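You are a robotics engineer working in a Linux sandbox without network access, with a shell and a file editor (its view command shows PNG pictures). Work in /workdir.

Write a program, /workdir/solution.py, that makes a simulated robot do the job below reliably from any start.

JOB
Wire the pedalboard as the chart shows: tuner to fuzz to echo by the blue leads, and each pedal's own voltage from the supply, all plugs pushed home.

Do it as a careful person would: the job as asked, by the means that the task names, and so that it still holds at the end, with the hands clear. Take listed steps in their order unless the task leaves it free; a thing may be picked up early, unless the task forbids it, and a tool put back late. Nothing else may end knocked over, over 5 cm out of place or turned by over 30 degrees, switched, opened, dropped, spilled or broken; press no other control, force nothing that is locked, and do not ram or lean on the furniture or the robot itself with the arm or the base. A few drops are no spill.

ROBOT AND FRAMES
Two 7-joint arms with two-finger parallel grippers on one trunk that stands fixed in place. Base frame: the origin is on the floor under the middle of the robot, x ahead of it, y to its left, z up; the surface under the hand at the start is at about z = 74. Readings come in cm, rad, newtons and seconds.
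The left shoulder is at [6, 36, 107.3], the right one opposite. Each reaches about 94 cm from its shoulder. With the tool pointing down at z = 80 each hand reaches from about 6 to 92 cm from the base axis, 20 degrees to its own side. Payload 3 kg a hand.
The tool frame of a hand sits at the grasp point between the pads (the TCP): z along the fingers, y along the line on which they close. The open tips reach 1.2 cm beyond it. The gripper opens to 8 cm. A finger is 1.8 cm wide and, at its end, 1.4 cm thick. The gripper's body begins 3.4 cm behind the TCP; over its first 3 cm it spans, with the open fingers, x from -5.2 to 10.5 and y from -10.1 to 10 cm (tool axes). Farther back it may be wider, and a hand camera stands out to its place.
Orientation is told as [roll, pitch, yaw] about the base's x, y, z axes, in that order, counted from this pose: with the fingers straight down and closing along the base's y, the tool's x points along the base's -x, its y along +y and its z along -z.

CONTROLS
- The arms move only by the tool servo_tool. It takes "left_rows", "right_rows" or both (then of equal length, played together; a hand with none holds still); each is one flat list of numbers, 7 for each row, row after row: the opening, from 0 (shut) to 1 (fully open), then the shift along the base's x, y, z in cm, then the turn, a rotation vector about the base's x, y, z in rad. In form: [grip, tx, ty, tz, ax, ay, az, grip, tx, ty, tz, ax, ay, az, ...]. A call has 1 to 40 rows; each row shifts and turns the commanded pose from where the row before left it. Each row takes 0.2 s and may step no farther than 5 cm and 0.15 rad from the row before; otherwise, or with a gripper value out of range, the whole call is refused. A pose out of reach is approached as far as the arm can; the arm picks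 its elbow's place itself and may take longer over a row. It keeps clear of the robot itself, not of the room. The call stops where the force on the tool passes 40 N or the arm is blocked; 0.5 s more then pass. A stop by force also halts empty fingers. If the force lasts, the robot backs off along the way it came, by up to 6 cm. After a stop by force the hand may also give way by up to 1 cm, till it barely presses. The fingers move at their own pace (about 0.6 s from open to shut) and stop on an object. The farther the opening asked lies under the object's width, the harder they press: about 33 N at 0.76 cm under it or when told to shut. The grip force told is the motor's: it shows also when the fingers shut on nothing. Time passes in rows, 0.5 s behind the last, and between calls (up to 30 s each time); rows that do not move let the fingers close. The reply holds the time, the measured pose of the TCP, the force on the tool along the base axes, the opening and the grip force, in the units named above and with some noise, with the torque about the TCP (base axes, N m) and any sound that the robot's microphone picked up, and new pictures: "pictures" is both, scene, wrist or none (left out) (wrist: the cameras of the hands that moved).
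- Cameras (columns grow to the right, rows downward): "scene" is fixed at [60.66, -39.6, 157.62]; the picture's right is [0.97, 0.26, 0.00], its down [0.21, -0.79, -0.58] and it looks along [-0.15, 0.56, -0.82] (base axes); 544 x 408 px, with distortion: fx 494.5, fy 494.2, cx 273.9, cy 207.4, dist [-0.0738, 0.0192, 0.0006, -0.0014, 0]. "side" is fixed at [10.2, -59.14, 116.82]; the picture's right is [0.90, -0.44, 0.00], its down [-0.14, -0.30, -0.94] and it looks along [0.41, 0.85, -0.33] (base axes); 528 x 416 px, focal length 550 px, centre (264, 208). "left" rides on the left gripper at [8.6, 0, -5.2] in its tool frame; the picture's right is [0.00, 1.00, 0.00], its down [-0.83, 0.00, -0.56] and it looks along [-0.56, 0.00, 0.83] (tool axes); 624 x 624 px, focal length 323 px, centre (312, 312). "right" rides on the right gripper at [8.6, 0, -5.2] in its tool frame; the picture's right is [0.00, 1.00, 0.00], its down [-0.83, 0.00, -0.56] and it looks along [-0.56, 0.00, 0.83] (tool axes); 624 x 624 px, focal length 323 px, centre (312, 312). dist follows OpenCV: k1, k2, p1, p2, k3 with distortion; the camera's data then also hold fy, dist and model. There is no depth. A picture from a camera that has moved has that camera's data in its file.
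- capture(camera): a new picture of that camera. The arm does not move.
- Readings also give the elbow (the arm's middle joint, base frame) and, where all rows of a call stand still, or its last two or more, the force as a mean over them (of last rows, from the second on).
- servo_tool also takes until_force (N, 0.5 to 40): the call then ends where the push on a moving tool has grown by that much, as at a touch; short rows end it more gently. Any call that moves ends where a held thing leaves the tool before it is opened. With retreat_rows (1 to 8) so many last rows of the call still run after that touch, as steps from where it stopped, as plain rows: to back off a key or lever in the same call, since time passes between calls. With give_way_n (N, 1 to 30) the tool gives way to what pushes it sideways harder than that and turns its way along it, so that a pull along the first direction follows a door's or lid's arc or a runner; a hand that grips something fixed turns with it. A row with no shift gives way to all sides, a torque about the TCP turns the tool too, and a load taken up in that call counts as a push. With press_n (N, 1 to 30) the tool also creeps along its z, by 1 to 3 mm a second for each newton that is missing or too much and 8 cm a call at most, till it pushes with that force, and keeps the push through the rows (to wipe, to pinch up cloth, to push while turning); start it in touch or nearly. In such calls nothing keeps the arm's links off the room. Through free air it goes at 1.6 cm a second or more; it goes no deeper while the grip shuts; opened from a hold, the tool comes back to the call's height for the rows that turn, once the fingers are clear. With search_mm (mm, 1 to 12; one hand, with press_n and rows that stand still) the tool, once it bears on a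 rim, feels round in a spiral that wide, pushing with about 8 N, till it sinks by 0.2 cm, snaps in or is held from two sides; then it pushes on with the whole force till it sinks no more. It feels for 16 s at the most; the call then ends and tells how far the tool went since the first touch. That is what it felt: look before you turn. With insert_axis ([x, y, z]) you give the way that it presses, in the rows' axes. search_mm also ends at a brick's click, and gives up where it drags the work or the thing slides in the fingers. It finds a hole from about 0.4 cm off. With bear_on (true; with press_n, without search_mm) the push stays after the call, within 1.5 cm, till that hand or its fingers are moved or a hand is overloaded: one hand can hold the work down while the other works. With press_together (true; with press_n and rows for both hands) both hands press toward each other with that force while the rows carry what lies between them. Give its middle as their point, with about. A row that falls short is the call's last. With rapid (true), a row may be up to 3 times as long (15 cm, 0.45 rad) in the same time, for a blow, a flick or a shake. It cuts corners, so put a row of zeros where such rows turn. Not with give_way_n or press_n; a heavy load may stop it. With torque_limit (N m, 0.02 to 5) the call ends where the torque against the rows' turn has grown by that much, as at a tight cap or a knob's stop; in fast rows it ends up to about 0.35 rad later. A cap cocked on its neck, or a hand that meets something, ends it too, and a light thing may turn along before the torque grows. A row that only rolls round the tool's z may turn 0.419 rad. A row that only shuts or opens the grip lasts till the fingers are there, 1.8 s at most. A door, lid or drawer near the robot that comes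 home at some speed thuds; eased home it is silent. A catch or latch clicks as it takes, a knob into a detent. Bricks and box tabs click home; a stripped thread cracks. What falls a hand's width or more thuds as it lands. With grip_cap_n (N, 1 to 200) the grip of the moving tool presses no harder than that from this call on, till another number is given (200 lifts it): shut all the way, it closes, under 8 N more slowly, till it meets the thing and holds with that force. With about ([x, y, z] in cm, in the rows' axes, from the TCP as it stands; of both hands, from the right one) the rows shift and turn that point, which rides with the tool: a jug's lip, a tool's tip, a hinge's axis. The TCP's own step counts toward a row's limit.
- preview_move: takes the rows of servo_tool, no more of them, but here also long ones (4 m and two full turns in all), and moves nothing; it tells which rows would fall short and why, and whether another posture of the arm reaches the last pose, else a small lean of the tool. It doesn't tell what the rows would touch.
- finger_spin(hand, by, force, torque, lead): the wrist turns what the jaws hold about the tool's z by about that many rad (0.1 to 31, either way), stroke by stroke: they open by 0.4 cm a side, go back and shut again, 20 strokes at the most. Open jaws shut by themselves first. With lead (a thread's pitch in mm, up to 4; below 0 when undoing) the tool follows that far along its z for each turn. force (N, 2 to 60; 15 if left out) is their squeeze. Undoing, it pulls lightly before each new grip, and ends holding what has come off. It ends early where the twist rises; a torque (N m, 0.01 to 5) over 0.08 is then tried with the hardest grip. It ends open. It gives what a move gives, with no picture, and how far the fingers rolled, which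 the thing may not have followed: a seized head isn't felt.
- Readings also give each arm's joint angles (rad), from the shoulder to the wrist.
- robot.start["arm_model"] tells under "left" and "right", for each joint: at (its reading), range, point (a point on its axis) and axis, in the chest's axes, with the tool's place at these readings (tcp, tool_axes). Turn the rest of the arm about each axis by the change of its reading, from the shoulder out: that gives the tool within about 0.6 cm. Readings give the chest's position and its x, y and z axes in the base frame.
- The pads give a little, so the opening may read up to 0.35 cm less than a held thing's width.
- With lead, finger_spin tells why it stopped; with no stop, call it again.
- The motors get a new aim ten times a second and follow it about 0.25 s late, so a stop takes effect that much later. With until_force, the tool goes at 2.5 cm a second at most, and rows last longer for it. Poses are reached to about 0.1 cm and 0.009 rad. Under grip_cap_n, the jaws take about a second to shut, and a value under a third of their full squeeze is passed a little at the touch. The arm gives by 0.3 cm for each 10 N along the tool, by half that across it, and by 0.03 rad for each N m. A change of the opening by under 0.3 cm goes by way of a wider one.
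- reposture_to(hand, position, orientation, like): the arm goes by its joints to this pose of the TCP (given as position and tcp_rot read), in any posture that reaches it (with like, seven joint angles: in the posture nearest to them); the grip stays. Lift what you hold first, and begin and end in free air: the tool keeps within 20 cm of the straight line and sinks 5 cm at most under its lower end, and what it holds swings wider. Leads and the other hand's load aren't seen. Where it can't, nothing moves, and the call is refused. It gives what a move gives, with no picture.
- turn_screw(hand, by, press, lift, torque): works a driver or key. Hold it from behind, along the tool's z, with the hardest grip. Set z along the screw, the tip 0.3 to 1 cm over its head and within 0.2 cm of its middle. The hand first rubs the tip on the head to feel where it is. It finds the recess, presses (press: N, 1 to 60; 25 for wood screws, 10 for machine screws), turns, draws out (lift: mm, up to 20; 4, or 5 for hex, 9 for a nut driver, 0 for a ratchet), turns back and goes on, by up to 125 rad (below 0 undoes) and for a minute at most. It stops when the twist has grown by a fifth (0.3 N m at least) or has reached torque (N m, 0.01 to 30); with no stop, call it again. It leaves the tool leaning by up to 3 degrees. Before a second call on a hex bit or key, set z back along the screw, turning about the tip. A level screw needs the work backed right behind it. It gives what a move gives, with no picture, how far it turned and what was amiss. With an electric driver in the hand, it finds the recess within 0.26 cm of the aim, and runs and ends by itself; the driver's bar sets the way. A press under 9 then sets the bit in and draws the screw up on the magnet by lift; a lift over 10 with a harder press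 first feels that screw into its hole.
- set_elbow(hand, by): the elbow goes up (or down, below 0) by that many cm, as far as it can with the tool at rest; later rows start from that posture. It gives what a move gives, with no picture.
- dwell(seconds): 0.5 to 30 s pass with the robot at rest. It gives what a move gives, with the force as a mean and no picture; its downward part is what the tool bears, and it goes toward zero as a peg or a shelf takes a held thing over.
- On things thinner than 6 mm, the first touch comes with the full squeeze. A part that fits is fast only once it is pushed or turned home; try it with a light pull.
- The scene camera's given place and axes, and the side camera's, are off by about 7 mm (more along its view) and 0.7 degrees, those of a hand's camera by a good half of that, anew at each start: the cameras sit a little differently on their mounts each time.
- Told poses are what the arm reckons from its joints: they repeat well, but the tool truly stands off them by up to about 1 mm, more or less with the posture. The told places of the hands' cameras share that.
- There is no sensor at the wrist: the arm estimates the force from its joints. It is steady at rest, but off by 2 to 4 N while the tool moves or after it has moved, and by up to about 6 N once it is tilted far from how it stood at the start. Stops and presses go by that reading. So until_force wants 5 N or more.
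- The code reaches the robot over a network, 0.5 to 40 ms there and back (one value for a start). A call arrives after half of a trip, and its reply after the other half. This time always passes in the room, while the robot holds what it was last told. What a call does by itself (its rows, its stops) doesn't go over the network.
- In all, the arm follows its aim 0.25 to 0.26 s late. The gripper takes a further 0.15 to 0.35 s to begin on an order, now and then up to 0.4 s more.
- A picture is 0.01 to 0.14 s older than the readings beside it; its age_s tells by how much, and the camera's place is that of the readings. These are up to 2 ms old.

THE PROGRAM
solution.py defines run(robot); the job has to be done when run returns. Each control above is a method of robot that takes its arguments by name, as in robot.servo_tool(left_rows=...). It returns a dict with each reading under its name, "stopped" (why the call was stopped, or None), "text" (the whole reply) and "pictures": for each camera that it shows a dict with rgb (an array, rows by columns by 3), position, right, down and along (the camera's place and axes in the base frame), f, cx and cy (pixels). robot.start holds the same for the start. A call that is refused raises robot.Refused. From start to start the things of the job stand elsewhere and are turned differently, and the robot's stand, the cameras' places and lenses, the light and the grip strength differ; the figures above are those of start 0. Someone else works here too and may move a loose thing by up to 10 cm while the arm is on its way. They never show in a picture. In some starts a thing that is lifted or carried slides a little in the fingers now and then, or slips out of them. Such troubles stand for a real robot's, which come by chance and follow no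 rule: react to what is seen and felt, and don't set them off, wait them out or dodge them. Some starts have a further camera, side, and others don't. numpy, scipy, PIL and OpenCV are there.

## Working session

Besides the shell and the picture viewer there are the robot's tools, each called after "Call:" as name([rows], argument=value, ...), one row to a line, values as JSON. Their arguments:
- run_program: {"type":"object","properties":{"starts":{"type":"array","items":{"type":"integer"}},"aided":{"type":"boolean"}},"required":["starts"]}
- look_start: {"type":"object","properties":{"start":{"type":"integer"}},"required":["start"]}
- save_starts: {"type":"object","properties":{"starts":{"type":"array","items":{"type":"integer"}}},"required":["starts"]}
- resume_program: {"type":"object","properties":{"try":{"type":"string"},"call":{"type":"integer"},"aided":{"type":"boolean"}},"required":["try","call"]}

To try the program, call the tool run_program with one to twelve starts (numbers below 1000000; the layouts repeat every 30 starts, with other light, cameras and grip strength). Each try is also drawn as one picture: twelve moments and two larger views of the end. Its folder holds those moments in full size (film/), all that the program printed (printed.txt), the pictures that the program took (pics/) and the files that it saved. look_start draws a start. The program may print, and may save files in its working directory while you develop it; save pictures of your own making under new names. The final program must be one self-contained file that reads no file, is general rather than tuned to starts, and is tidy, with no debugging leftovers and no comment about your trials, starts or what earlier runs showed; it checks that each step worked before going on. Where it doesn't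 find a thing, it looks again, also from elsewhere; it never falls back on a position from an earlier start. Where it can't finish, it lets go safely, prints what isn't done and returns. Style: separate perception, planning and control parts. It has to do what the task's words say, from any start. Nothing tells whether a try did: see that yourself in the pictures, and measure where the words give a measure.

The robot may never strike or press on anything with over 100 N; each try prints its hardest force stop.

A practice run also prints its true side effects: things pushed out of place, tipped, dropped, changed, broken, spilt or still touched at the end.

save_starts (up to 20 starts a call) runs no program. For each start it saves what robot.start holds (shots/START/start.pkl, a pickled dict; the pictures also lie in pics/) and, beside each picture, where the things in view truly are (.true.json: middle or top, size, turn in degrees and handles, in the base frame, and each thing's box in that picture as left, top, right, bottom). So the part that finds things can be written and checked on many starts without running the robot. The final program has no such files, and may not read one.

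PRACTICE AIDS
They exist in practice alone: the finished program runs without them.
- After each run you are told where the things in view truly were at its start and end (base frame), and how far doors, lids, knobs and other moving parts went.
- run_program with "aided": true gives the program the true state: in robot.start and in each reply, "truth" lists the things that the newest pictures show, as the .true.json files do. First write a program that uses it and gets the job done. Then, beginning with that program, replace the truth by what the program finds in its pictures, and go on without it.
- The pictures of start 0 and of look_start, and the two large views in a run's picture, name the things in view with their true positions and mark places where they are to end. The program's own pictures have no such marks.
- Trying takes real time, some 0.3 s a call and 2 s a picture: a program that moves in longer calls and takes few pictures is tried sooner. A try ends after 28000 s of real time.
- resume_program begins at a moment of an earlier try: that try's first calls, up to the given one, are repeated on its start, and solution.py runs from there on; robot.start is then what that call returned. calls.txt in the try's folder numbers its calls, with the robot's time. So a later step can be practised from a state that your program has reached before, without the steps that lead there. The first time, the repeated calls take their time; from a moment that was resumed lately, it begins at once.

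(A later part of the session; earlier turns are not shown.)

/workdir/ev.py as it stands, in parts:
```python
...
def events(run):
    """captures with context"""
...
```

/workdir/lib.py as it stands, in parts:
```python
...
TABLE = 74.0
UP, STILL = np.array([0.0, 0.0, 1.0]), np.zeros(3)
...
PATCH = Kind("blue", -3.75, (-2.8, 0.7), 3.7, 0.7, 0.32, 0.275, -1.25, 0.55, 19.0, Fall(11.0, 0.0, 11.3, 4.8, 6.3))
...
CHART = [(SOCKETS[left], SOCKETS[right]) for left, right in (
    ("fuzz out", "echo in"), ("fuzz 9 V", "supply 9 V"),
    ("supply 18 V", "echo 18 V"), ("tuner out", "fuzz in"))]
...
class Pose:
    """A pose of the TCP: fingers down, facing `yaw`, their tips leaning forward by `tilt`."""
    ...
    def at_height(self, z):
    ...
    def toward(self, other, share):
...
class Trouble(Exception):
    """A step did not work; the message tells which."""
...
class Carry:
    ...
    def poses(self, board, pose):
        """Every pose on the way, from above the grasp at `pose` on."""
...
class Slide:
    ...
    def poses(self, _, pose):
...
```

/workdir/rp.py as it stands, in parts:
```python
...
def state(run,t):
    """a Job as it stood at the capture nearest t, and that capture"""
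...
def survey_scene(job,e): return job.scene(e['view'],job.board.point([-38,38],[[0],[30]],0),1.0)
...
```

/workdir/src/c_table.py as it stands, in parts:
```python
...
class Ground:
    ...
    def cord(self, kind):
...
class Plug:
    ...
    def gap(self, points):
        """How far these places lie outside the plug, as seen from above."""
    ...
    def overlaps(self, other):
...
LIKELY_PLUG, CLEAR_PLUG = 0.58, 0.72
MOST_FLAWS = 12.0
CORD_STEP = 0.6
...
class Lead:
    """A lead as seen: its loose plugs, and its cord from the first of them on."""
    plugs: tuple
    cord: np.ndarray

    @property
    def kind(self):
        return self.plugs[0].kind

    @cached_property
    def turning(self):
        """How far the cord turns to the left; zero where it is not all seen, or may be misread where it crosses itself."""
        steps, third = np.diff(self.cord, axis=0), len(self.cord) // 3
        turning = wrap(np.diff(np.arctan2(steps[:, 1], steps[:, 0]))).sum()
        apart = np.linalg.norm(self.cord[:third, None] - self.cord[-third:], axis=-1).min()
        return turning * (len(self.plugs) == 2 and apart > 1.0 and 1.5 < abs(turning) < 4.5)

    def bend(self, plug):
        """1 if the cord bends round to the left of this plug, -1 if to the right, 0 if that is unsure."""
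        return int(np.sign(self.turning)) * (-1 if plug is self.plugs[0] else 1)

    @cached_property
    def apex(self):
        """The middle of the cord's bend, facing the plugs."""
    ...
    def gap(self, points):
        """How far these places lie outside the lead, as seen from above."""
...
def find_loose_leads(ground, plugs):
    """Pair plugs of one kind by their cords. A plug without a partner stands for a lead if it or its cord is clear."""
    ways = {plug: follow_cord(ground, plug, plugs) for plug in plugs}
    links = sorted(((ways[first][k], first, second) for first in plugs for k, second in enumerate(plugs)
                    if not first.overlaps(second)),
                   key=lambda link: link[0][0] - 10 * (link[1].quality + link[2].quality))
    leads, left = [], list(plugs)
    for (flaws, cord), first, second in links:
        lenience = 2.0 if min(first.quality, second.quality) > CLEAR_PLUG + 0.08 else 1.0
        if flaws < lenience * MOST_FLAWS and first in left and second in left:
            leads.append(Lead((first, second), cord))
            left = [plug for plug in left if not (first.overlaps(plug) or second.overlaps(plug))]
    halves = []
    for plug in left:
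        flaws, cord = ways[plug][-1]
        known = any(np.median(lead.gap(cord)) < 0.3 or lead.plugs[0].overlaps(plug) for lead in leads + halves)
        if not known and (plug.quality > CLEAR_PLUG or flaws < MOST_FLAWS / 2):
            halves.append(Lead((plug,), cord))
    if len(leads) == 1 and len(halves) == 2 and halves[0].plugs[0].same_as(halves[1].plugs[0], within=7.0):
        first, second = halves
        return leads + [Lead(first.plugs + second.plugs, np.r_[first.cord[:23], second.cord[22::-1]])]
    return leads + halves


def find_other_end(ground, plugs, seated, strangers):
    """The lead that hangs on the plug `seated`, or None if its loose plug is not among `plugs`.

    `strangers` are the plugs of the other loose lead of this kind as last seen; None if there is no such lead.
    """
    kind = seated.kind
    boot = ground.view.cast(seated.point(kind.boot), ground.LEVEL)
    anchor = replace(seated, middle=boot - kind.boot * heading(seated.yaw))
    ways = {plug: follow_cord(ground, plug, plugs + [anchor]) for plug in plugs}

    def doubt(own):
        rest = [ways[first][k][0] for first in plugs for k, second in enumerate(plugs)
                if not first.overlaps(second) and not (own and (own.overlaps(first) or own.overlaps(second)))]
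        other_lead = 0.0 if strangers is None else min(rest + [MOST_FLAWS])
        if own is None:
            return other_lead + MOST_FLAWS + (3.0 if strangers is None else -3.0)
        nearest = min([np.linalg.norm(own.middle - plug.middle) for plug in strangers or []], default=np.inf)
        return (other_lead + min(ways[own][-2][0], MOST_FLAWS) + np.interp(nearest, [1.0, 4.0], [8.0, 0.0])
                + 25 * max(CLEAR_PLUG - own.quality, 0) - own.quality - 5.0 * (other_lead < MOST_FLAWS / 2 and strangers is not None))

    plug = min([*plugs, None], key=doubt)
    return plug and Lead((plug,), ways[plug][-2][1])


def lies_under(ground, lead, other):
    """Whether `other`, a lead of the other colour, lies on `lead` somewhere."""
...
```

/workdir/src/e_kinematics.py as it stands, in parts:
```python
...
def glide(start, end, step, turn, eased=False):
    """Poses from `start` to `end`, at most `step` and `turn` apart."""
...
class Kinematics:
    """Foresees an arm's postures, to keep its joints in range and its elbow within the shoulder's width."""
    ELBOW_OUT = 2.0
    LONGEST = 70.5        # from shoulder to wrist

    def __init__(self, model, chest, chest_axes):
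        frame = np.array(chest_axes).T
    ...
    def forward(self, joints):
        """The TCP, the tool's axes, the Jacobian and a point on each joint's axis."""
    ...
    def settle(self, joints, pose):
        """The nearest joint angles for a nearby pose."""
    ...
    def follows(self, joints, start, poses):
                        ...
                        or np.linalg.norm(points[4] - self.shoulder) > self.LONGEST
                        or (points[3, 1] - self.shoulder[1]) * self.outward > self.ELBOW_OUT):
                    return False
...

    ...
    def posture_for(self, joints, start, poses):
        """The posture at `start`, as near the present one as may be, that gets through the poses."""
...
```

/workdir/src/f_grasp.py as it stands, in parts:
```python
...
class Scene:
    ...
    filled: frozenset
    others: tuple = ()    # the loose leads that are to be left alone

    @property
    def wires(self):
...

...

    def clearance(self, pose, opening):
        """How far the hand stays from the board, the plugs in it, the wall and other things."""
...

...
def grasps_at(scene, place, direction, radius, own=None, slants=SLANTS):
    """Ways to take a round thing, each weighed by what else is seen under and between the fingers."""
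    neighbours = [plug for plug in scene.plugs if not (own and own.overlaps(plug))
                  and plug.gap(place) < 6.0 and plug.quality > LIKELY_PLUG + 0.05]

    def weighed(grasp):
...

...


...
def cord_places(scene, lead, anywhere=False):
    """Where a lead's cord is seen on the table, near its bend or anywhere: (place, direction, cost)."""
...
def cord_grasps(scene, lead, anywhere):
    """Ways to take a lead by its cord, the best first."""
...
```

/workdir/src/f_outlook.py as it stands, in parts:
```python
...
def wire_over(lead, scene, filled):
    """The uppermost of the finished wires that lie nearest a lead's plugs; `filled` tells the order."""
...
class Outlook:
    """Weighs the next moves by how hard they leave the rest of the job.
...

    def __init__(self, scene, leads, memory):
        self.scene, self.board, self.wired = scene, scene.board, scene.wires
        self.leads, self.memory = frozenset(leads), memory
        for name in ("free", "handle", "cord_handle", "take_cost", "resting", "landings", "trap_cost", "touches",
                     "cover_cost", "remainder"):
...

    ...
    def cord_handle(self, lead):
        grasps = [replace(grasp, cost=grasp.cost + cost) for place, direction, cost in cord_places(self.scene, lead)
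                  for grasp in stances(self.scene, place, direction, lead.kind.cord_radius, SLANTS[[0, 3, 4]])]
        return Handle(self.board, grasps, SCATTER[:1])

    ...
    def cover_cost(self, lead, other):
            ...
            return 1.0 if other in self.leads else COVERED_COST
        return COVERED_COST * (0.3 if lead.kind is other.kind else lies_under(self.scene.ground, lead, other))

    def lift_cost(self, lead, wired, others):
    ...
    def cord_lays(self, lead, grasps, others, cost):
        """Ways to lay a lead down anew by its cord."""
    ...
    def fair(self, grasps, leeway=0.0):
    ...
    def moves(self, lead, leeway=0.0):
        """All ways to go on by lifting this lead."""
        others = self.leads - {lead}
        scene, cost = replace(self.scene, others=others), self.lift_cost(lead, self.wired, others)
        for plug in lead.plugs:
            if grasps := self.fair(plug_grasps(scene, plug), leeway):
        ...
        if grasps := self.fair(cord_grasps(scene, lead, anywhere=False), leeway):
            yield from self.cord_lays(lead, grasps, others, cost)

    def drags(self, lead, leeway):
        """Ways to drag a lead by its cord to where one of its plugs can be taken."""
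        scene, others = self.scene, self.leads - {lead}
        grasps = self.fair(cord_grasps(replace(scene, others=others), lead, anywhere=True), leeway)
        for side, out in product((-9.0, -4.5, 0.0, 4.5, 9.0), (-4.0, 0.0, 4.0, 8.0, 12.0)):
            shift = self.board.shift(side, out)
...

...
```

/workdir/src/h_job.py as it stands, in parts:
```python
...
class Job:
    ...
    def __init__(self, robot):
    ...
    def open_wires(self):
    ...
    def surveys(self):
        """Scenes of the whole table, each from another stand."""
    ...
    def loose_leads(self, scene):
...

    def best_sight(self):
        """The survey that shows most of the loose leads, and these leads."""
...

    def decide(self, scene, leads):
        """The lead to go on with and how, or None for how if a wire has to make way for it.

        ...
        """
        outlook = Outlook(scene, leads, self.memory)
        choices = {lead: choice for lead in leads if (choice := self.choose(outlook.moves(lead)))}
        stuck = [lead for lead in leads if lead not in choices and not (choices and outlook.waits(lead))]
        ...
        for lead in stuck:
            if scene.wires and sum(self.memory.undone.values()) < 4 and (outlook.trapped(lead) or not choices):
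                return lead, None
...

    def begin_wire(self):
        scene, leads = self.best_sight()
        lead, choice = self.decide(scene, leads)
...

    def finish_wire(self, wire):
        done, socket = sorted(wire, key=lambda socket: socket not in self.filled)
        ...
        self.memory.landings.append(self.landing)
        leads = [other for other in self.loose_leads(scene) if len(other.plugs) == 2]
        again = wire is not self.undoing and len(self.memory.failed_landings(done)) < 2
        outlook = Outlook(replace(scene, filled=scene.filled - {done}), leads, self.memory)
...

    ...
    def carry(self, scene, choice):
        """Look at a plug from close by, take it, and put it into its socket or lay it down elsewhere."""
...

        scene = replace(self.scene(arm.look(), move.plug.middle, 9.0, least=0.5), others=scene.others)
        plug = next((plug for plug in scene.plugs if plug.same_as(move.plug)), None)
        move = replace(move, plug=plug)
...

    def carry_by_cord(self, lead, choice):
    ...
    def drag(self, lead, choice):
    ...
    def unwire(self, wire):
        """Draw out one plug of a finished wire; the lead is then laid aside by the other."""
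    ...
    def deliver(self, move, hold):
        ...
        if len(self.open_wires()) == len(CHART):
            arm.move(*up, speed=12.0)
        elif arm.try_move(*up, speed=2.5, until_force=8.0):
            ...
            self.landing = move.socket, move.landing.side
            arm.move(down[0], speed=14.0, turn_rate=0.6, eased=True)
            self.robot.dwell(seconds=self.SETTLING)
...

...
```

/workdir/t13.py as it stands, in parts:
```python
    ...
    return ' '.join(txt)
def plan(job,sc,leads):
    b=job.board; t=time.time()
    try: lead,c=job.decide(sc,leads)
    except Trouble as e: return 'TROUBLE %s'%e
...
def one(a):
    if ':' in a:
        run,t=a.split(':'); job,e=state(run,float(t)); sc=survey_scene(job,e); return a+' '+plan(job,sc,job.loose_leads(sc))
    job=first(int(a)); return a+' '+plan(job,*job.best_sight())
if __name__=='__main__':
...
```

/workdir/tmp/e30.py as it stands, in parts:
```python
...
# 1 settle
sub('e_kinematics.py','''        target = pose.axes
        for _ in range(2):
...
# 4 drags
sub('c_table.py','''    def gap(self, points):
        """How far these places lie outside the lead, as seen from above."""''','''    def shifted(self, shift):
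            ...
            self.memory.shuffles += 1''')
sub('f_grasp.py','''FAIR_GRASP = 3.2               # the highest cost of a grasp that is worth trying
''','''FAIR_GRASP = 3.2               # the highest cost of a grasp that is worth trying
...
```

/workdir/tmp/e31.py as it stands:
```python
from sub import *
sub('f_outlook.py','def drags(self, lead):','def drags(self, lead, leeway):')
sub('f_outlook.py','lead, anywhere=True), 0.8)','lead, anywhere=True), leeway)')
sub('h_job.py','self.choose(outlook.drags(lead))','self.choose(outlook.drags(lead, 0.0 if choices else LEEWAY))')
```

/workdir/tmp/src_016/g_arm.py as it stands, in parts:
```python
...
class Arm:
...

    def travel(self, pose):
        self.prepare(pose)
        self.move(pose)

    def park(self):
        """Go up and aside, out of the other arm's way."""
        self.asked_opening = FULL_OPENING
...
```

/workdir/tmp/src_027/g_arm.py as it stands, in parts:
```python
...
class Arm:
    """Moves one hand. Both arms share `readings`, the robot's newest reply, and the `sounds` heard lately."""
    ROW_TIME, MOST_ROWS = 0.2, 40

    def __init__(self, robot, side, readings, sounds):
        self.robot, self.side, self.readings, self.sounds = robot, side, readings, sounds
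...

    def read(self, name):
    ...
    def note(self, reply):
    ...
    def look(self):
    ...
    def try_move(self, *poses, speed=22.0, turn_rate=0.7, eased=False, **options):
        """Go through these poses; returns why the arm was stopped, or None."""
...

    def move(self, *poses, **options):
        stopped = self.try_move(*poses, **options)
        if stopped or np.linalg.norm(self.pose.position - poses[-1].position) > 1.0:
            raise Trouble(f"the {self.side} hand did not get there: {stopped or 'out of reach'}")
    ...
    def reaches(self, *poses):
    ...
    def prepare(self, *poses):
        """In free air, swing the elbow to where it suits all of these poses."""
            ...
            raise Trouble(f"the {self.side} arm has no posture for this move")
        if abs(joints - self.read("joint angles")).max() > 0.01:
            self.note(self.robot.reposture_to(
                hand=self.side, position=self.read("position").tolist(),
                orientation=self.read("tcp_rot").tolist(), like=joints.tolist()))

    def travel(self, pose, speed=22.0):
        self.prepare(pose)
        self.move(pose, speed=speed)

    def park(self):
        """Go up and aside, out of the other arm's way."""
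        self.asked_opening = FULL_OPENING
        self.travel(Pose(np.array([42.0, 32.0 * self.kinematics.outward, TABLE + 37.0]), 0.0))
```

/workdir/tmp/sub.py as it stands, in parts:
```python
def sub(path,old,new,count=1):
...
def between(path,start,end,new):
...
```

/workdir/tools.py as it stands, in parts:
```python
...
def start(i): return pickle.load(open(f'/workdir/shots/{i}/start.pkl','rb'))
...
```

View /workdir/tmp/a.png

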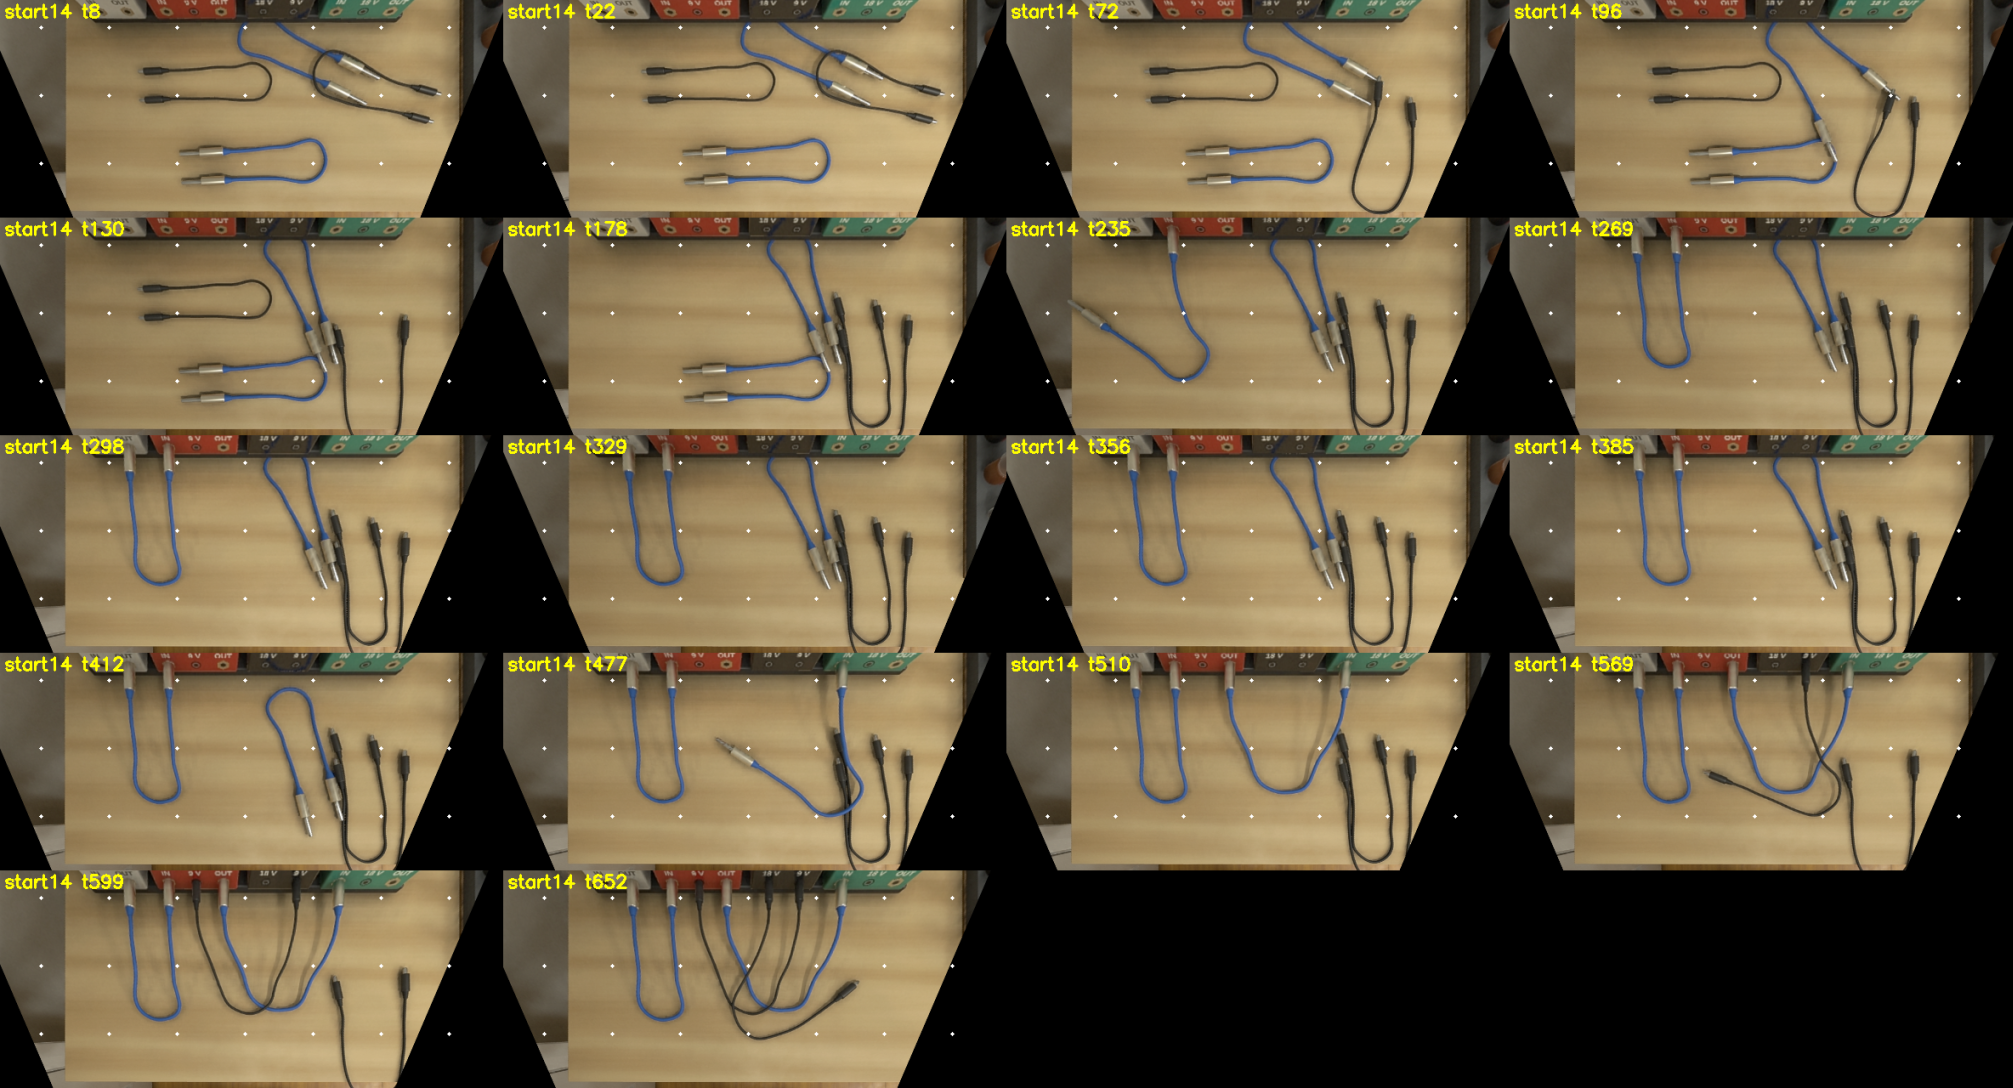

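View /workdir/start0/pics/000_side.png

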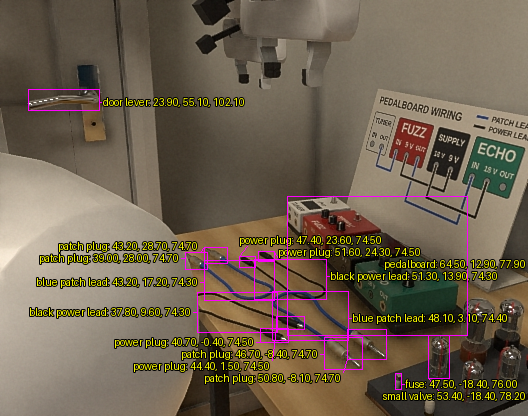

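```bash
cd /workdir && python rp.py 030_start14:274,283.3,313,370 && python v.py 030_start14:283.3,313,370 scale=1 cols=3
```

```text
030_start14 274 ['fuzz in', 'tuner out']
   blue s-10.3 d15.1 y-2.76 q0.79 ['y-2.76 t0.00 o2.7 c4.9', 'y-2.59 t0.00 o3.0 c5.0', 'y-2.41 t0.00 o3.4 c5.2']
   blue s-12.4 d13.9 y-2.88 q0.79 ['y-2.71 t0.00 o3.0 c6.3', 'y-2.53 t0.00 o3.4 c6.3', 'y-2.88 t0.00 o2.1 c6.4']
   black s-23.4 d12.3 y-0.07 q0.89 ['y-0.77 t0.00 o4.2 c1.2', 'y-0.77 t0.00 o4.2 c1.3', 'y-0.94 t0.00 o5.1 c1.5']
   black s-19.0 d10.1 y0.23 q0.86 ['y0.05 t0.00 o2.7 c0.6', 'y0.23 t0.00 o2.4 c0.7', 'y0.05 t0.00 o2.7 c0.8']
   black s-13.2 d8.9 y0.23 q0.76 ['y-0.46 t0.00 o4.2 c3.1', 'y-0.46 t0.00 o4.2 c3.3', 'y-0.29 t0.00 o3.6 c3.3']
   black s-13.9 d13.7 y0.33 q0.64 ['y1.21 t0.00 o5.1 c6.7', 'y0.68 t0.00 o3.1 c7.1', 'y1.03 t0.00 o4.2 c7.2']
030_start14 283.3 ['fuzz in', 'tuner out']
   blue s-10.4 d15.6 y-2.76 q0.81 ['y-2.76 t0.00 o2.7 c0.8', 'y-2.76 t0.00 o2.7 c1.0', 'y-2.59 t0.00 o2.3 c1.2']
   blue s-13.2 d14.1 y-2.66 q0.59 ['y2.75 t0.00 o5.6 c5.2', 'y-2.66 t0.00 o2.0 c5.8', 'y-2.49 t0.00 o3.0 c6.2']
   black s-13.3 d9.3 y0.22 q0.88 ['y0.05 t0.00 o2.7 c2.0', 'y-0.13 t0.00 o3.1 c2.1', 'y0.05 t0.00 o2.7 c2.1']
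   black s-14.8 d21.2 y-3.10 q0.72 ['y-2.75 t0.00 o3.1 c0.4', 'y-2.75 t0.00 o3.1 c0.6', 'y-2.57 t0.00 o3.6 c0.6']
   black s-13.8 d13.9 y0.33 q0.64 ['y-0.02 t0.00 o2.5 c3.7', 'y-0.02 t0.00 o2.5 c3.7', 'y0.33 t0.00 o2.4 c3.8']
   black s-18.5 d9.7 y0.17 q0.60 ['y0.34 t0.00 o2.7 c0.1', 'y0.17 t0.00 o2.4 c0.2', 'y0.52 t0.00 o3.1 c0.2']
   black s-14.6 d17.7 y-2.76 q0.59 ['y-2.76 t0.00 o1.8 c2.4', 'y-2.58 t0.00 o2.1 c3.4', 'y-2.41 t0.00 o2.5 c3.4']
030_start14 313 ['fuzz in', 'tuner out']
   blue s-10.5 d15.6 y-2.75 q0.79 ['y-2.75 t0.00 o2.7 c0.7', 'y-2.57 t0.00 o3.0 c0.8', 'y-2.75 t0.00 o2.7 c0.9']
   blue s-13.2 d14.0 y-2.65 q0.57 ['y2.76 t0.00 o5.6 c5.6', 'y-2.65 t0.00 o2.7 c5.9', 'y-2.47 t0.00 o3.0 c6.1']
   black s-13.3 d9.2 y0.23 q0.90 ['y-0.12 t0.00 o3.1 c2.0', 'y0.23 t0.00 o1.7 c2.0', 'y0.06 t0.00 o2.7 c2.0']
   black s-14.9 d21.2 y-3.10 q0.72 ['y-2.75 t0.00 o3.1 c0.5', 'y-2.75 t0.00 o3.1 c0.6', 'y-2.57 t0.00 o3.6 c0.7']
   black s-13.9 d14.1 y0.29 q0.62 ['y0.29 t0.00 o2.4 c3.4', 'y0.29 t0.00 o2.4 c3.5', 'y-0.06 t0.00 o2.5 c3.6']
   black s-18.7 d10.1 y0.12 q0.61 ['y0.12 t0.00 o2.4 c0.1', 'y0.30 t0.00 o2.7 c0.1', 'y-0.05 t0.00 o2.7 c0.2']
   black s-18.6 d10.3 y-2.94 q0.50 ['y-2.24 t0.00 o4.2 c1.1', 'y-2.24 t0.00 o4.2 c1.2', 'y2.48 t0.00 o5.1 c1.5']
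   black s-14.7 d17.9 y-2.76 q0.59 ['y-2.76 t0.00 o1.8 c2.0', 'y-2.76 t0.00 o1.8 c2.4', 'y-2.24 t0.00 o3.6 c2.5']
030_start14 370 ['fuzz in', 'tuner out']
   blue s-10.5 d15.5 y-2.74 q0.79 ['y-2.74 t0.00 o2.7 c0.9', 'y-2.74 t0.00 o2.7 c1.1', 'y-2.57 t0.00 o2.3 c1.1']
   blue s-13.3 d14.0 y-2.65 q0.61 ['y2.76 t0.00 o5.6 c5.6', 'y-2.65 t0.00 o2.0 c6.3', 'y-2.65 t0.00 o2.1 c6.6']
   black s-13.4 d9.4 y0.22 q0.83 ['y0.22 t0.00 o1.7 c2.0', 'y-0.13 t0.00 o3.1 c2.0', 'y0.04 t0.00 o2.7 c2.1']
   black s-14.6 d21.3 y3.10 q0.74 ['y-2.83 t0.00 o3.1 c0.6', 'y-2.83 t0.00 o3.1 c0.6', 'y-2.66 t0.00 o3.6 c0.7']
   black s-13.7 d14.8 y3.01 q0.66 ['y2.66 t0.00 o3.1 c4.4', 'y2.84 t0.00 o2.7 c4.6', 'y-2.75 t0.00 o3.0 c4.6']
   black s-18.6 d9.5 y0.16 q0.62 ['y0.33 t0.00 o2.7 c0.3', 'y0.33 t0.00 o2.7 c0.3', 'y0.51 t0.00 o3.1 c0.4']
   black s-14.7 d18.4 y-2.83 q0.51 ['y-2.30 t0.00 o3.6 c1.6', 'y-2.83 t0.00 o1.8 c1.9', 'y-2.13 t0.00 o4.2 c2.1']
   black s-14.4 d18.7 y0.41 q0.39 ['y0.59 t0.00 o2.7 c2.6', 'y0.41 t0.00 o2.4 c3.2', 'y0.24 t0.00 o2.7 c3.2']
```

View /workdir/tmp/a.png

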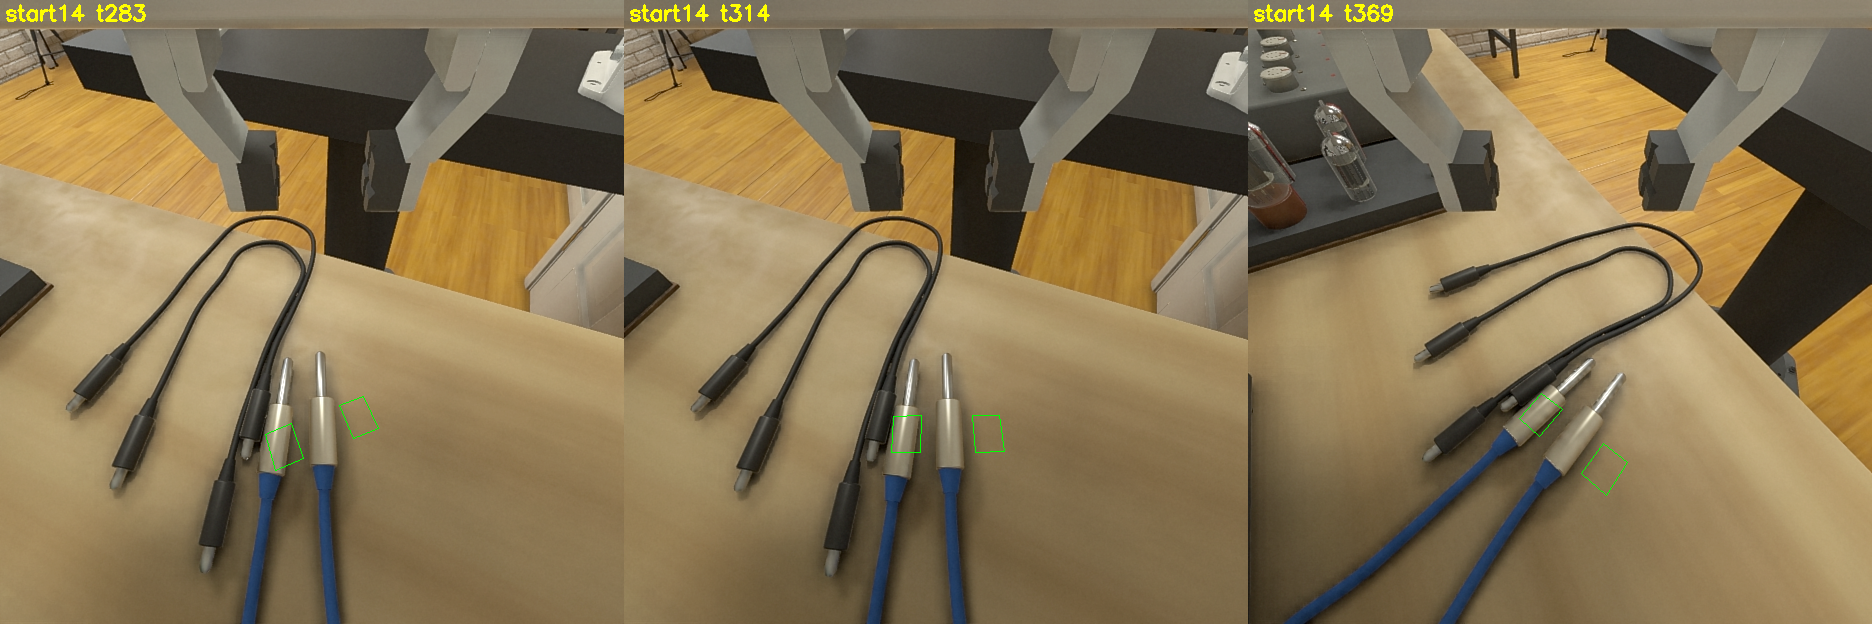

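```bash
cd /workdir && cat > tmp/e32.py <<'EOF'
from sub import *
sub('c_table.py','''    plugs: tuple
    cord: np.ndarray

''','''    plugs: tuple
    cord: np.ndarray
    flaws: float = 0.0

''')
sub('c_table.py','''    @cached_property
    def turning(self):''','''    @property
    def clearness(self):
        return min(plug.quality for plug in self.plugs) - 0.01 * self.flaws - 0.2 * (len(self.plugs) < 2)

    def repeats(self, other):
        """Whether this is another sight of that lead, or of a part of it."""
        return (any(plug.overlaps(known) for plug, known in product(self.plugs, other.plugs))
                or len(self.plugs) < 2 and np.median(other.gap(self.cord)) < 0.3)

    @cached_property
    def turning(self):''')
sub('c_table.py','leads.append(Lead((first, second), cord))','leads.append(Lead((first, second), cord, flaws))')
sub('c_table.py','''        known = any(np.median(lead.gap(cord)) < 0.3 or lead.plugs[0].overlaps(plug) for lead in leads + halves)
        if not known and (plug.quality > CLEAR_PLUG or flaws < MOST_FLAWS / 2):
            halves.append(Lead((plug,), cord))
''','''        half = Lead((plug,), cord, min(flaws, MOST_FLAWS))
        if not any(map(half.repeats, leads + halves)) and (plug.quality > CLEAR_PLUG or flaws < MOST_FLAWS / 2):
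            halves.append(half)
''')
sub('c_table.py','second.cord[22::-1]])]','second.cord[22::-1]], MOST_FLAWS)]')
sub('c_table.py','''def find_other_end(''','''def clearest_leads(leads, kinds):
    """Of the leads found in several views, the clearest sight of each; `kinds` counts how many there are."""
    best = []
    for lead in sorted(leads, key=lambda lead: -lead.clearness):
        alike = [other for other in best if other.kind is lead.kind]
        if len(alike) < kinds[lead.kind] and not any(map(lead.repeats, alike)):
            best.append(lead)
    return best


def find_other_end(''')
sub('c_table.py','MOST_FLAWS = 12.0','CLEAR_LEAD, MOST_FLAWS = 0.62, 12.0')
# scene
sub('f_grasp.py','''    others: tuple = ()    # the loose leads that are to be left alone

''','''    lead: Lead = None     # the loose lead in work
    others: tuple = ()    # the loose leads that are to be left alone

''')
sub('f_grasp.py','''    def clearance(self, pose, opening):''','''    def sure_plugs(self):
        return ([plug for plug in self.plugs if plug.quality > LIKELY_PLUG + 0.05]
                + [plug for lead in (self.lead, *self.others) if lead for plug in lead.plugs])

    def clearance(self, pose, opening):''')
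sub('f_grasp.py','''    neighbours = [plug for plug in scene.plugs if not (own and own.overlaps(plug))
                  and plug.gap(place) < 6.0 and plug.quality > LIKELY_PLUG + 0.05]
''','''    neighbours = [plug for plug in scene.sure_plugs() if plug.gap(place) < 6.0 and not (own and own.overlaps(plug))]
''')
sub('f_outlook.py','''    def __init__(self, scene, leads, memory):
        self.scene, self.board, self.wired = scene, scene.board, scene.wires
        self.leads, self.memory = frozenset(leads), memory
''','''    def __init__(self, scene, sights, memory):
        """`sights` holds the scene that shows each loose lead."""
        self.scene, self.board, self.wired = scene, scene.board, scene.wires
        self.sights, self.leads, self.memory = sights, frozenset(sights), memory
''')
sub('f_outlook.py','for place, direction, cost in cord_places(self.scene, lead)\n','for place, direction, cost in cord_places(self.sights[lead], lead)\n')
sub('f_outlook.py','lies_under(self.scene.ground, lead, other)','lies_under(self.sights[lead].ground, lead, other)')
sub('f_outlook.py','''        others = self.leads - {lead}
        scene, cost = replace(self.scene, others=others), self.lift_cost(lead, self.wired, others)
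''','''        scene, others = self.sights[lead], self.leads - {lead}
        cost = self.lift_cost(lead, self.wired, others)
''')
sub('f_outlook.py','''            yield from self.cord_lays(lead, grasps, others, cost)''','''            yield from self.cord_lays(lead, grasps, others, cost + 1.5 * (lead.turning == 0))''')
sub('f_outlook.py','''        scene, others = self.scene, self.leads - {lead}
        grasps = self.fair(cord_grasps(replace(scene, others=others), lead, anywhere=True), leeway)
''','''        scene, others = self.sights[lead], self.leads - {lead}
        grasps = self.fair(cord_grasps(scene, lead, anywhere=True), leeway)
''')
between('h_job.py','    def best_sight(self):','    def decide(','''    def sight_leads(self):
        """Each loose lead, with the survey that shows it best."""
        kinds, found = Counter(wire[0].kind for wire in self.open_wires()), {}
        for scene in self.surveys():
            found.update({lead: scene for lead in self.loose_leads(scene)})
            leads = clearest_leads(found, kinds)
            if sum(len(lead.plugs) == 2 and lead.clearness > CLEAR_LEAD for lead in leads) == kinds.total():
                break
        if not leads:
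            raise Trouble("no loose lead is to be seen")
        return {lead: replace(found[lead], lead=lead, others=frozenset(leads) - {lead}) for lead in leads}

''')
sub('h_job.py','''    def decide(self, scene, leads):''','''    def decide(self, leads):''')
sub('h_job.py','''        outlook = Outlook(scene, leads, self.memory)
        choices''','''        outlook = Outlook(next(iter(leads.values())), leads, self.memory)
        choices''')
sub('h_job.py','if scene.wires and sum(self.memory.undone.values()) < 4','if outlook.wired and self.memory.undone.total() < 4')
between('h_job.py','        scene, leads = self.best_sight()','    def finish_wire(','''        sights = self.sight_leads()
        lead, choice = self.decide(sights)
        scene = sights[lead]
        if choice is None:
            return self.unwire(wire_over(lead, scene, self.filled))
        if isinstance(choice.move, Slide):
            return self.drag(lead, choice)
        self.strangers = [plug for other in scene.others if len(other.plugs) == 2
                          for plug in other.plugs if plug.kind is lead.kind]
        return self.carry(scene, choice) if choice.move.plug else self.carry_by_cord(lead, choice)

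''')
sub('h_job.py','''        leads = [other for other in self.loose_leads(scene) if len(other.plugs) == 2]
''','''        leads = {other: scene for other in self.loose_leads(scene) if len(other.plugs) == 2}
''')
sub('h_job.py','''        scene = replace(self.scene(arm.look(), move.plug.middle, 9.0, least=0.5), others=scene.others)
''','''        scene = replace(self.scene(arm.look(), move.plug.middle, 9.0, least=0.5), lead=scene.lead, others=scene.others)
''')
# arms
sub('e_kinematics.py','''keep its joints in range and its elbow within the shoulder's width."""
    ELBOW_OUT = 2.0
''','''keep its joints in range and its elbow from swinging wide."""
    ELBOW_OUT = {1: 2.0, -1: 8.0}     # beyond the left shoulder, where a wall may be close, and beyond the right
''')
sub('e_kinematics.py','> self.ELBOW_OUT):','> self.ELBOW_OUT[self.outward]):')
sub('g_arm.py','''    def travel(self, pose, speed=22.0):
        self.prepare(pose)
        self.move(pose, speed=speed)
''','''    def travel(self, pose):
        """Go to a pose through free air; in stages, if no one posture suits all of the way."""
        for stage in [pose] if self.reaches(pose) else glide(self.pose, pose, 10.0, 0.5):
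            self.prepare(stage)
            self.move(stage)
''')
sub('g_arm.py','''        self.travel(Pose(np.array([42.0, 32.0 * self.kinematics.outward, TABLE + 37.0]), 0.0))''',
'''        self.travel(Pose(np.array([*self.PARKS[self.side], TABLE + 37.0]), 0.0))''')
sub('g_arm.py','''    ROW_TIME, MOST_ROWS = 0.2, 40
''','''    ROW_TIME, MOST_ROWS = 0.2, 40
    PARKS = {"left": (38.0, 32.0), "right": (34.0, -42.0)}
''')
sub('g_arm.py','''    def move(self, *poses, **options):
        stopped = self.try_move(*poses, **options)
        if stopped or np.linalg.norm(self.pose.position - poses[-1].position) > 1.0:''','''    def move(self, *poses, within=1.0, **options):
        stopped = self.try_move(*poses, **options)
        if stopped or np.linalg.norm(self.pose.position - poses[-1].position) > within:''')
sub('h_job.py','arm.move(*up, speed=12.0)','arm.move(*up, speed=12.0, within=4.0)')
sub('h_job.py','turn_rate=0.6, eased=True)','turn_rate=0.6, eased=True, within=4.0)')
s=open('/workdir/t13.py').read()
s=s.replace("def plan(job,sc,leads):\n","def plan(job,leads):\n    sc=next(iter(leads.values()))\n").replace("job.decide(sc,leads)","job.decide(leads)")
s=s.replace("return a+' '+plan(job,sc,job.loose_leads(sc))","job.surveys=lambda:[sc]; return a+' '+plan(job,job.sight_leads())").replace("plan(job,*job.best_sight())","plan(job,job.sight_leads())")
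open('/workdir/t13.py','w').write(s)
EOF
PYTHONPATH=tmp:$PYTHONPATH python tmp/e32.py && python build.py dev.py && python --version && cat > tmp/d31.py <<'EOF'
import sys; sys.path.insert(0,'/workdir')
from rp import *
from multiprocessing import Pool
def one(run):
    b,E,R=events(run); out=[]
    for e in E[8:]:
        if e['pose'].position[2]>100:
            job,e=state(run,e['t']); 
            if any(w not in job.open_wires() or not set(w)&set(job.filled) for w in CHART) and len(job.filled)%2: continue
            sc=survey_scene(job,e); T=[t for t in R[e['i']][2].get('truth',[]) if 'plug' in t['name']]
            for l in job.loose_leads(sc):
                err=max(min([np.linalg.norm((np.array(t['centre'])-p.middle)[:2]) for t in T if (t['name']=='patch plug')==(l.kind is PATCH)],default=9) for p in l.plugs)
                out.append((run,e['t'],l.kind.name,len(l.plugs),min(p.quality for p in l.plugs),l.flaws,l.clearness,err))
    return out
with Pool(2) as p: A=sum(p.map(one,['030_start0','030_start14','030_start25','030_start19','030_start26','030_start9']),[])
for n in (2,1):
  for lo,hi in ((0,.4),(.4,.5),(.5,.55),(.55,.6),(.6,.65),(.65,.7),(.7,1)):
    e=np.array([a[-1] for a in A if a[3]==n and lo<=a[-2]<hi]); print(n,lo,hi,len(e),(e>1.0).sum(),(e>2).sum(),np.round(np.median(e),2) if len(e) else '')
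for a in A:
    if a[-1]>1.3: print(a[:4],np.round(a[4:],2))
job,e=state('030_start0',269.1)
b,E,R=events('030_start0')
for n,k,r in R:
    if r: job.readings.update({a:v for a,v in r.items() if a!='pictures'})
arm=job.right; K=arm.kinematics; q=arm.read('joint angles'); start=arm.pose
for pose in glide(start,Pose(np.array([34.0,-42,111]),0.0),10,0.5):
    q=K.posture_for(q,start,[pose]); q=K.settle(K.settle(q,start.toward(pose,0.5)),pose); start=pose; print(q,K.forward(q)[3][3])
EOF
python tmp/d31.py
```

```text
Python 3.13.15
2 0 0.4 0 0 0 
2 0.4 0.5 2 1 1 5.77
2 0.5 0.55 10 4 4 0.87
2 0.55 0.6 5 1 1 0.75
2 0.6 0.65 17 0 0 0.27
2 0.65 0.7 7 0 0 0.32
2 0.7 1 154 0 0 0.27
1 0 0.4 0 0 0 
1 0.4 0.5 33 3 3 0.41
1 0.5 0.55 11 0 0 0.19
1 0.55 0.6 9 0 0 0.17
1 0.6 0.65 0 0 0 
1 0.65 0.7 0 0 0 
1 0.7 1 0 0 0 
('030_start0', 193.8, 'black', 2) [ 0.58 11.87  0.46 10.79]
('030_start0', 249.6, 'black', 1) [ 0.72 12.    0.4   8.17]
('030_start14', 179.9, 'black', 1) [ 0.74 11.54  0.42  6.1 ]
('030_start14', 412.5, 'black', 2) [ 0.62 11.27  0.5   9.11]
('030_start25', 192.0, 'black', 2) [ 0.65 10.93  0.54  6.76]
('030_start26', 61.9, 'black', 2) [ 0.58  7.47  0.51 12.53]
('030_start26', 110.7, 'black', 2) [0.61 5.84 0.56 9.49]
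('030_start26', 186.8, 'black', 1) [ 0.62  1.67  0.4  12.34]
('030_start26', 189.0, 'black', 2) [ 0.58  5.66  0.52 12.43]
[-1.36  0.41  2.14  2.55 -0.45  0.88 -1.06] [ 14.62 -42.97 138.01]
[-2.13  0.47  2.78  2.69 -0.2   0.9  -0.94] [  4.52 -43.77 138.97]Traceback (most recent call last):
  File "/workdir/tmp/d31.py", line 27, in <module>
    q=K.posture_for(q,start,[pose]); q=K.settle(K.settle(q,start.toward(pose,0.5)),pose); start=pose; print(q,K.forward(q)[3][3])
                                                ~~~~~~~~^^^^^^^^^^^^^^^^^^^^^^^^^^
  File "/workdir/lib.py", line 815, in settle
    tcp, axes, jacobian, _ = self.forward(joints)
                             ~~~~~~~~~~~~^^^^^^^^
  File "/workdir/lib.py", line 804, in forward
    turns = Rotation.from_rotvec(self.axes * (joints - self.rest)[:, None]).as_matrix()
                                              ~~~~~~~^~~~~~~~~~~
TypeError: unsupported operand type(s) for -: 'NoneType' and 'float'
```

```bash
cd /workdir && cat > tmp/e33.py <<'EOF'
from sub import *
between('g_arm.py','        if abs(joints - self.read("joint angles")).max() > 0.01:','    def park(','''        if abs(joints - self.read("joint angles")).max() > 0.01:
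            self.reposture(self.read("position"), self.read("tcp_rot"), joints)

    def reposture(self, position, orientation, joints):
        self.note(self.robot.reposture_to(hand=self.side, position=position.tolist(),
                                          orientation=orientation.tolist(), like=joints.tolist()))

    def travel(self, pose):
        """Go to a pose through free air. An arm that has wound itself up first goes back to its resting posture."""
        if not self.reaches(pose):
            self.try_move(self.pose.at_height(TABLE + 32.0))
            self.reposture(np.array([42.0, 16.0 * self.kinematics.outward, TABLE + 37.0]), STILL, self.kinematics.rest)
        self.prepare(pose)
        self.move(pose)

''')
sub('e_kinematics.py','-1: 8.0}','-1: 12.0}')
sub('c_table.py','0.62, 12.0','0.6, 12.0')
EOF
PYTHONPATH=tmp:$PYTHONPATH python tmp/e33.py && python build.py dev.py && python t13.py 0 3 16 21 030_start25:432 030_start14:274 030_start0:249.6
```

```text
0 u2u2a2a2 L20 R-25 l 5.0 CORD0.6 -8,12 c0.5>LAY land 16 7s | lay(8,12)>-25[0.0 0.0] B-1(18,9)[0.0 1.0 0.8] A+1(13,17)[0.0 1.6 0.9] C+1(-17,15)[0.0 0.3 0.6] D-1(-22,9)[0.1 0.0 0.1]
3 a2u2a2u2? L21 R-26 l 8.6 CORD0.6 -9,19 c0.2>LAY land 18 7s | lay(-20,20)>-21[0.0 1.8] C-1(5,12)[0.0 0.0 0.5] B-1(13,20)[0.0 0.3 0.3] D-1(-18,9)[0.0 0.0 0.1] A+1(16,9)[0.0 0.0 0.1]
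16 a2u2u2a1? L26 R-20 l 10.5 CORD0.6 -0,7 c0.1>LAY land -13 7s | A-1(12,19)[0.0 0.0 2.6] lay(-4,19)>2[0.0 1.6] C-1(5,9)[0.0 0.0 0.5] B-1(-11,9)[0.0 0.0 0.3] D-1(29,10)[0.0 1.6 0.1]
21 u2a2u2a2? L18 R-29 l 6.1 blue -25,7 c0.7>echo in land -8 7s | D-1(-25,11)[0.1 0.0 0.5] lay(11,11)>-20[1.0 0.1] A+1(18,14)[0.0 0.0 0.9] C+1(-23,9)[0.1 0.0 0.6]
030_start25:432 u1? L21 R-25 l 2.5 blue -23,11 c0.3>LAY land 14 0s | A+1(13,9)[0.0 0.0 0.1]
030_start14:274 a2a2u1? L20 R-26 l 1.7 DRAG -7,7 c1.3 y0.3 by 0,4 4s | 
030_start0:249.6 u2a2a1? L20 R-25 l 3.4 black -17,15 c0.4>supply 9 V land 6 4s | lay(11,9)>10[0.0 0.0] D-1(13,9)[0.0 0.0 0.4] A+1(-27,11)[0.0 0.0 0.1]
```

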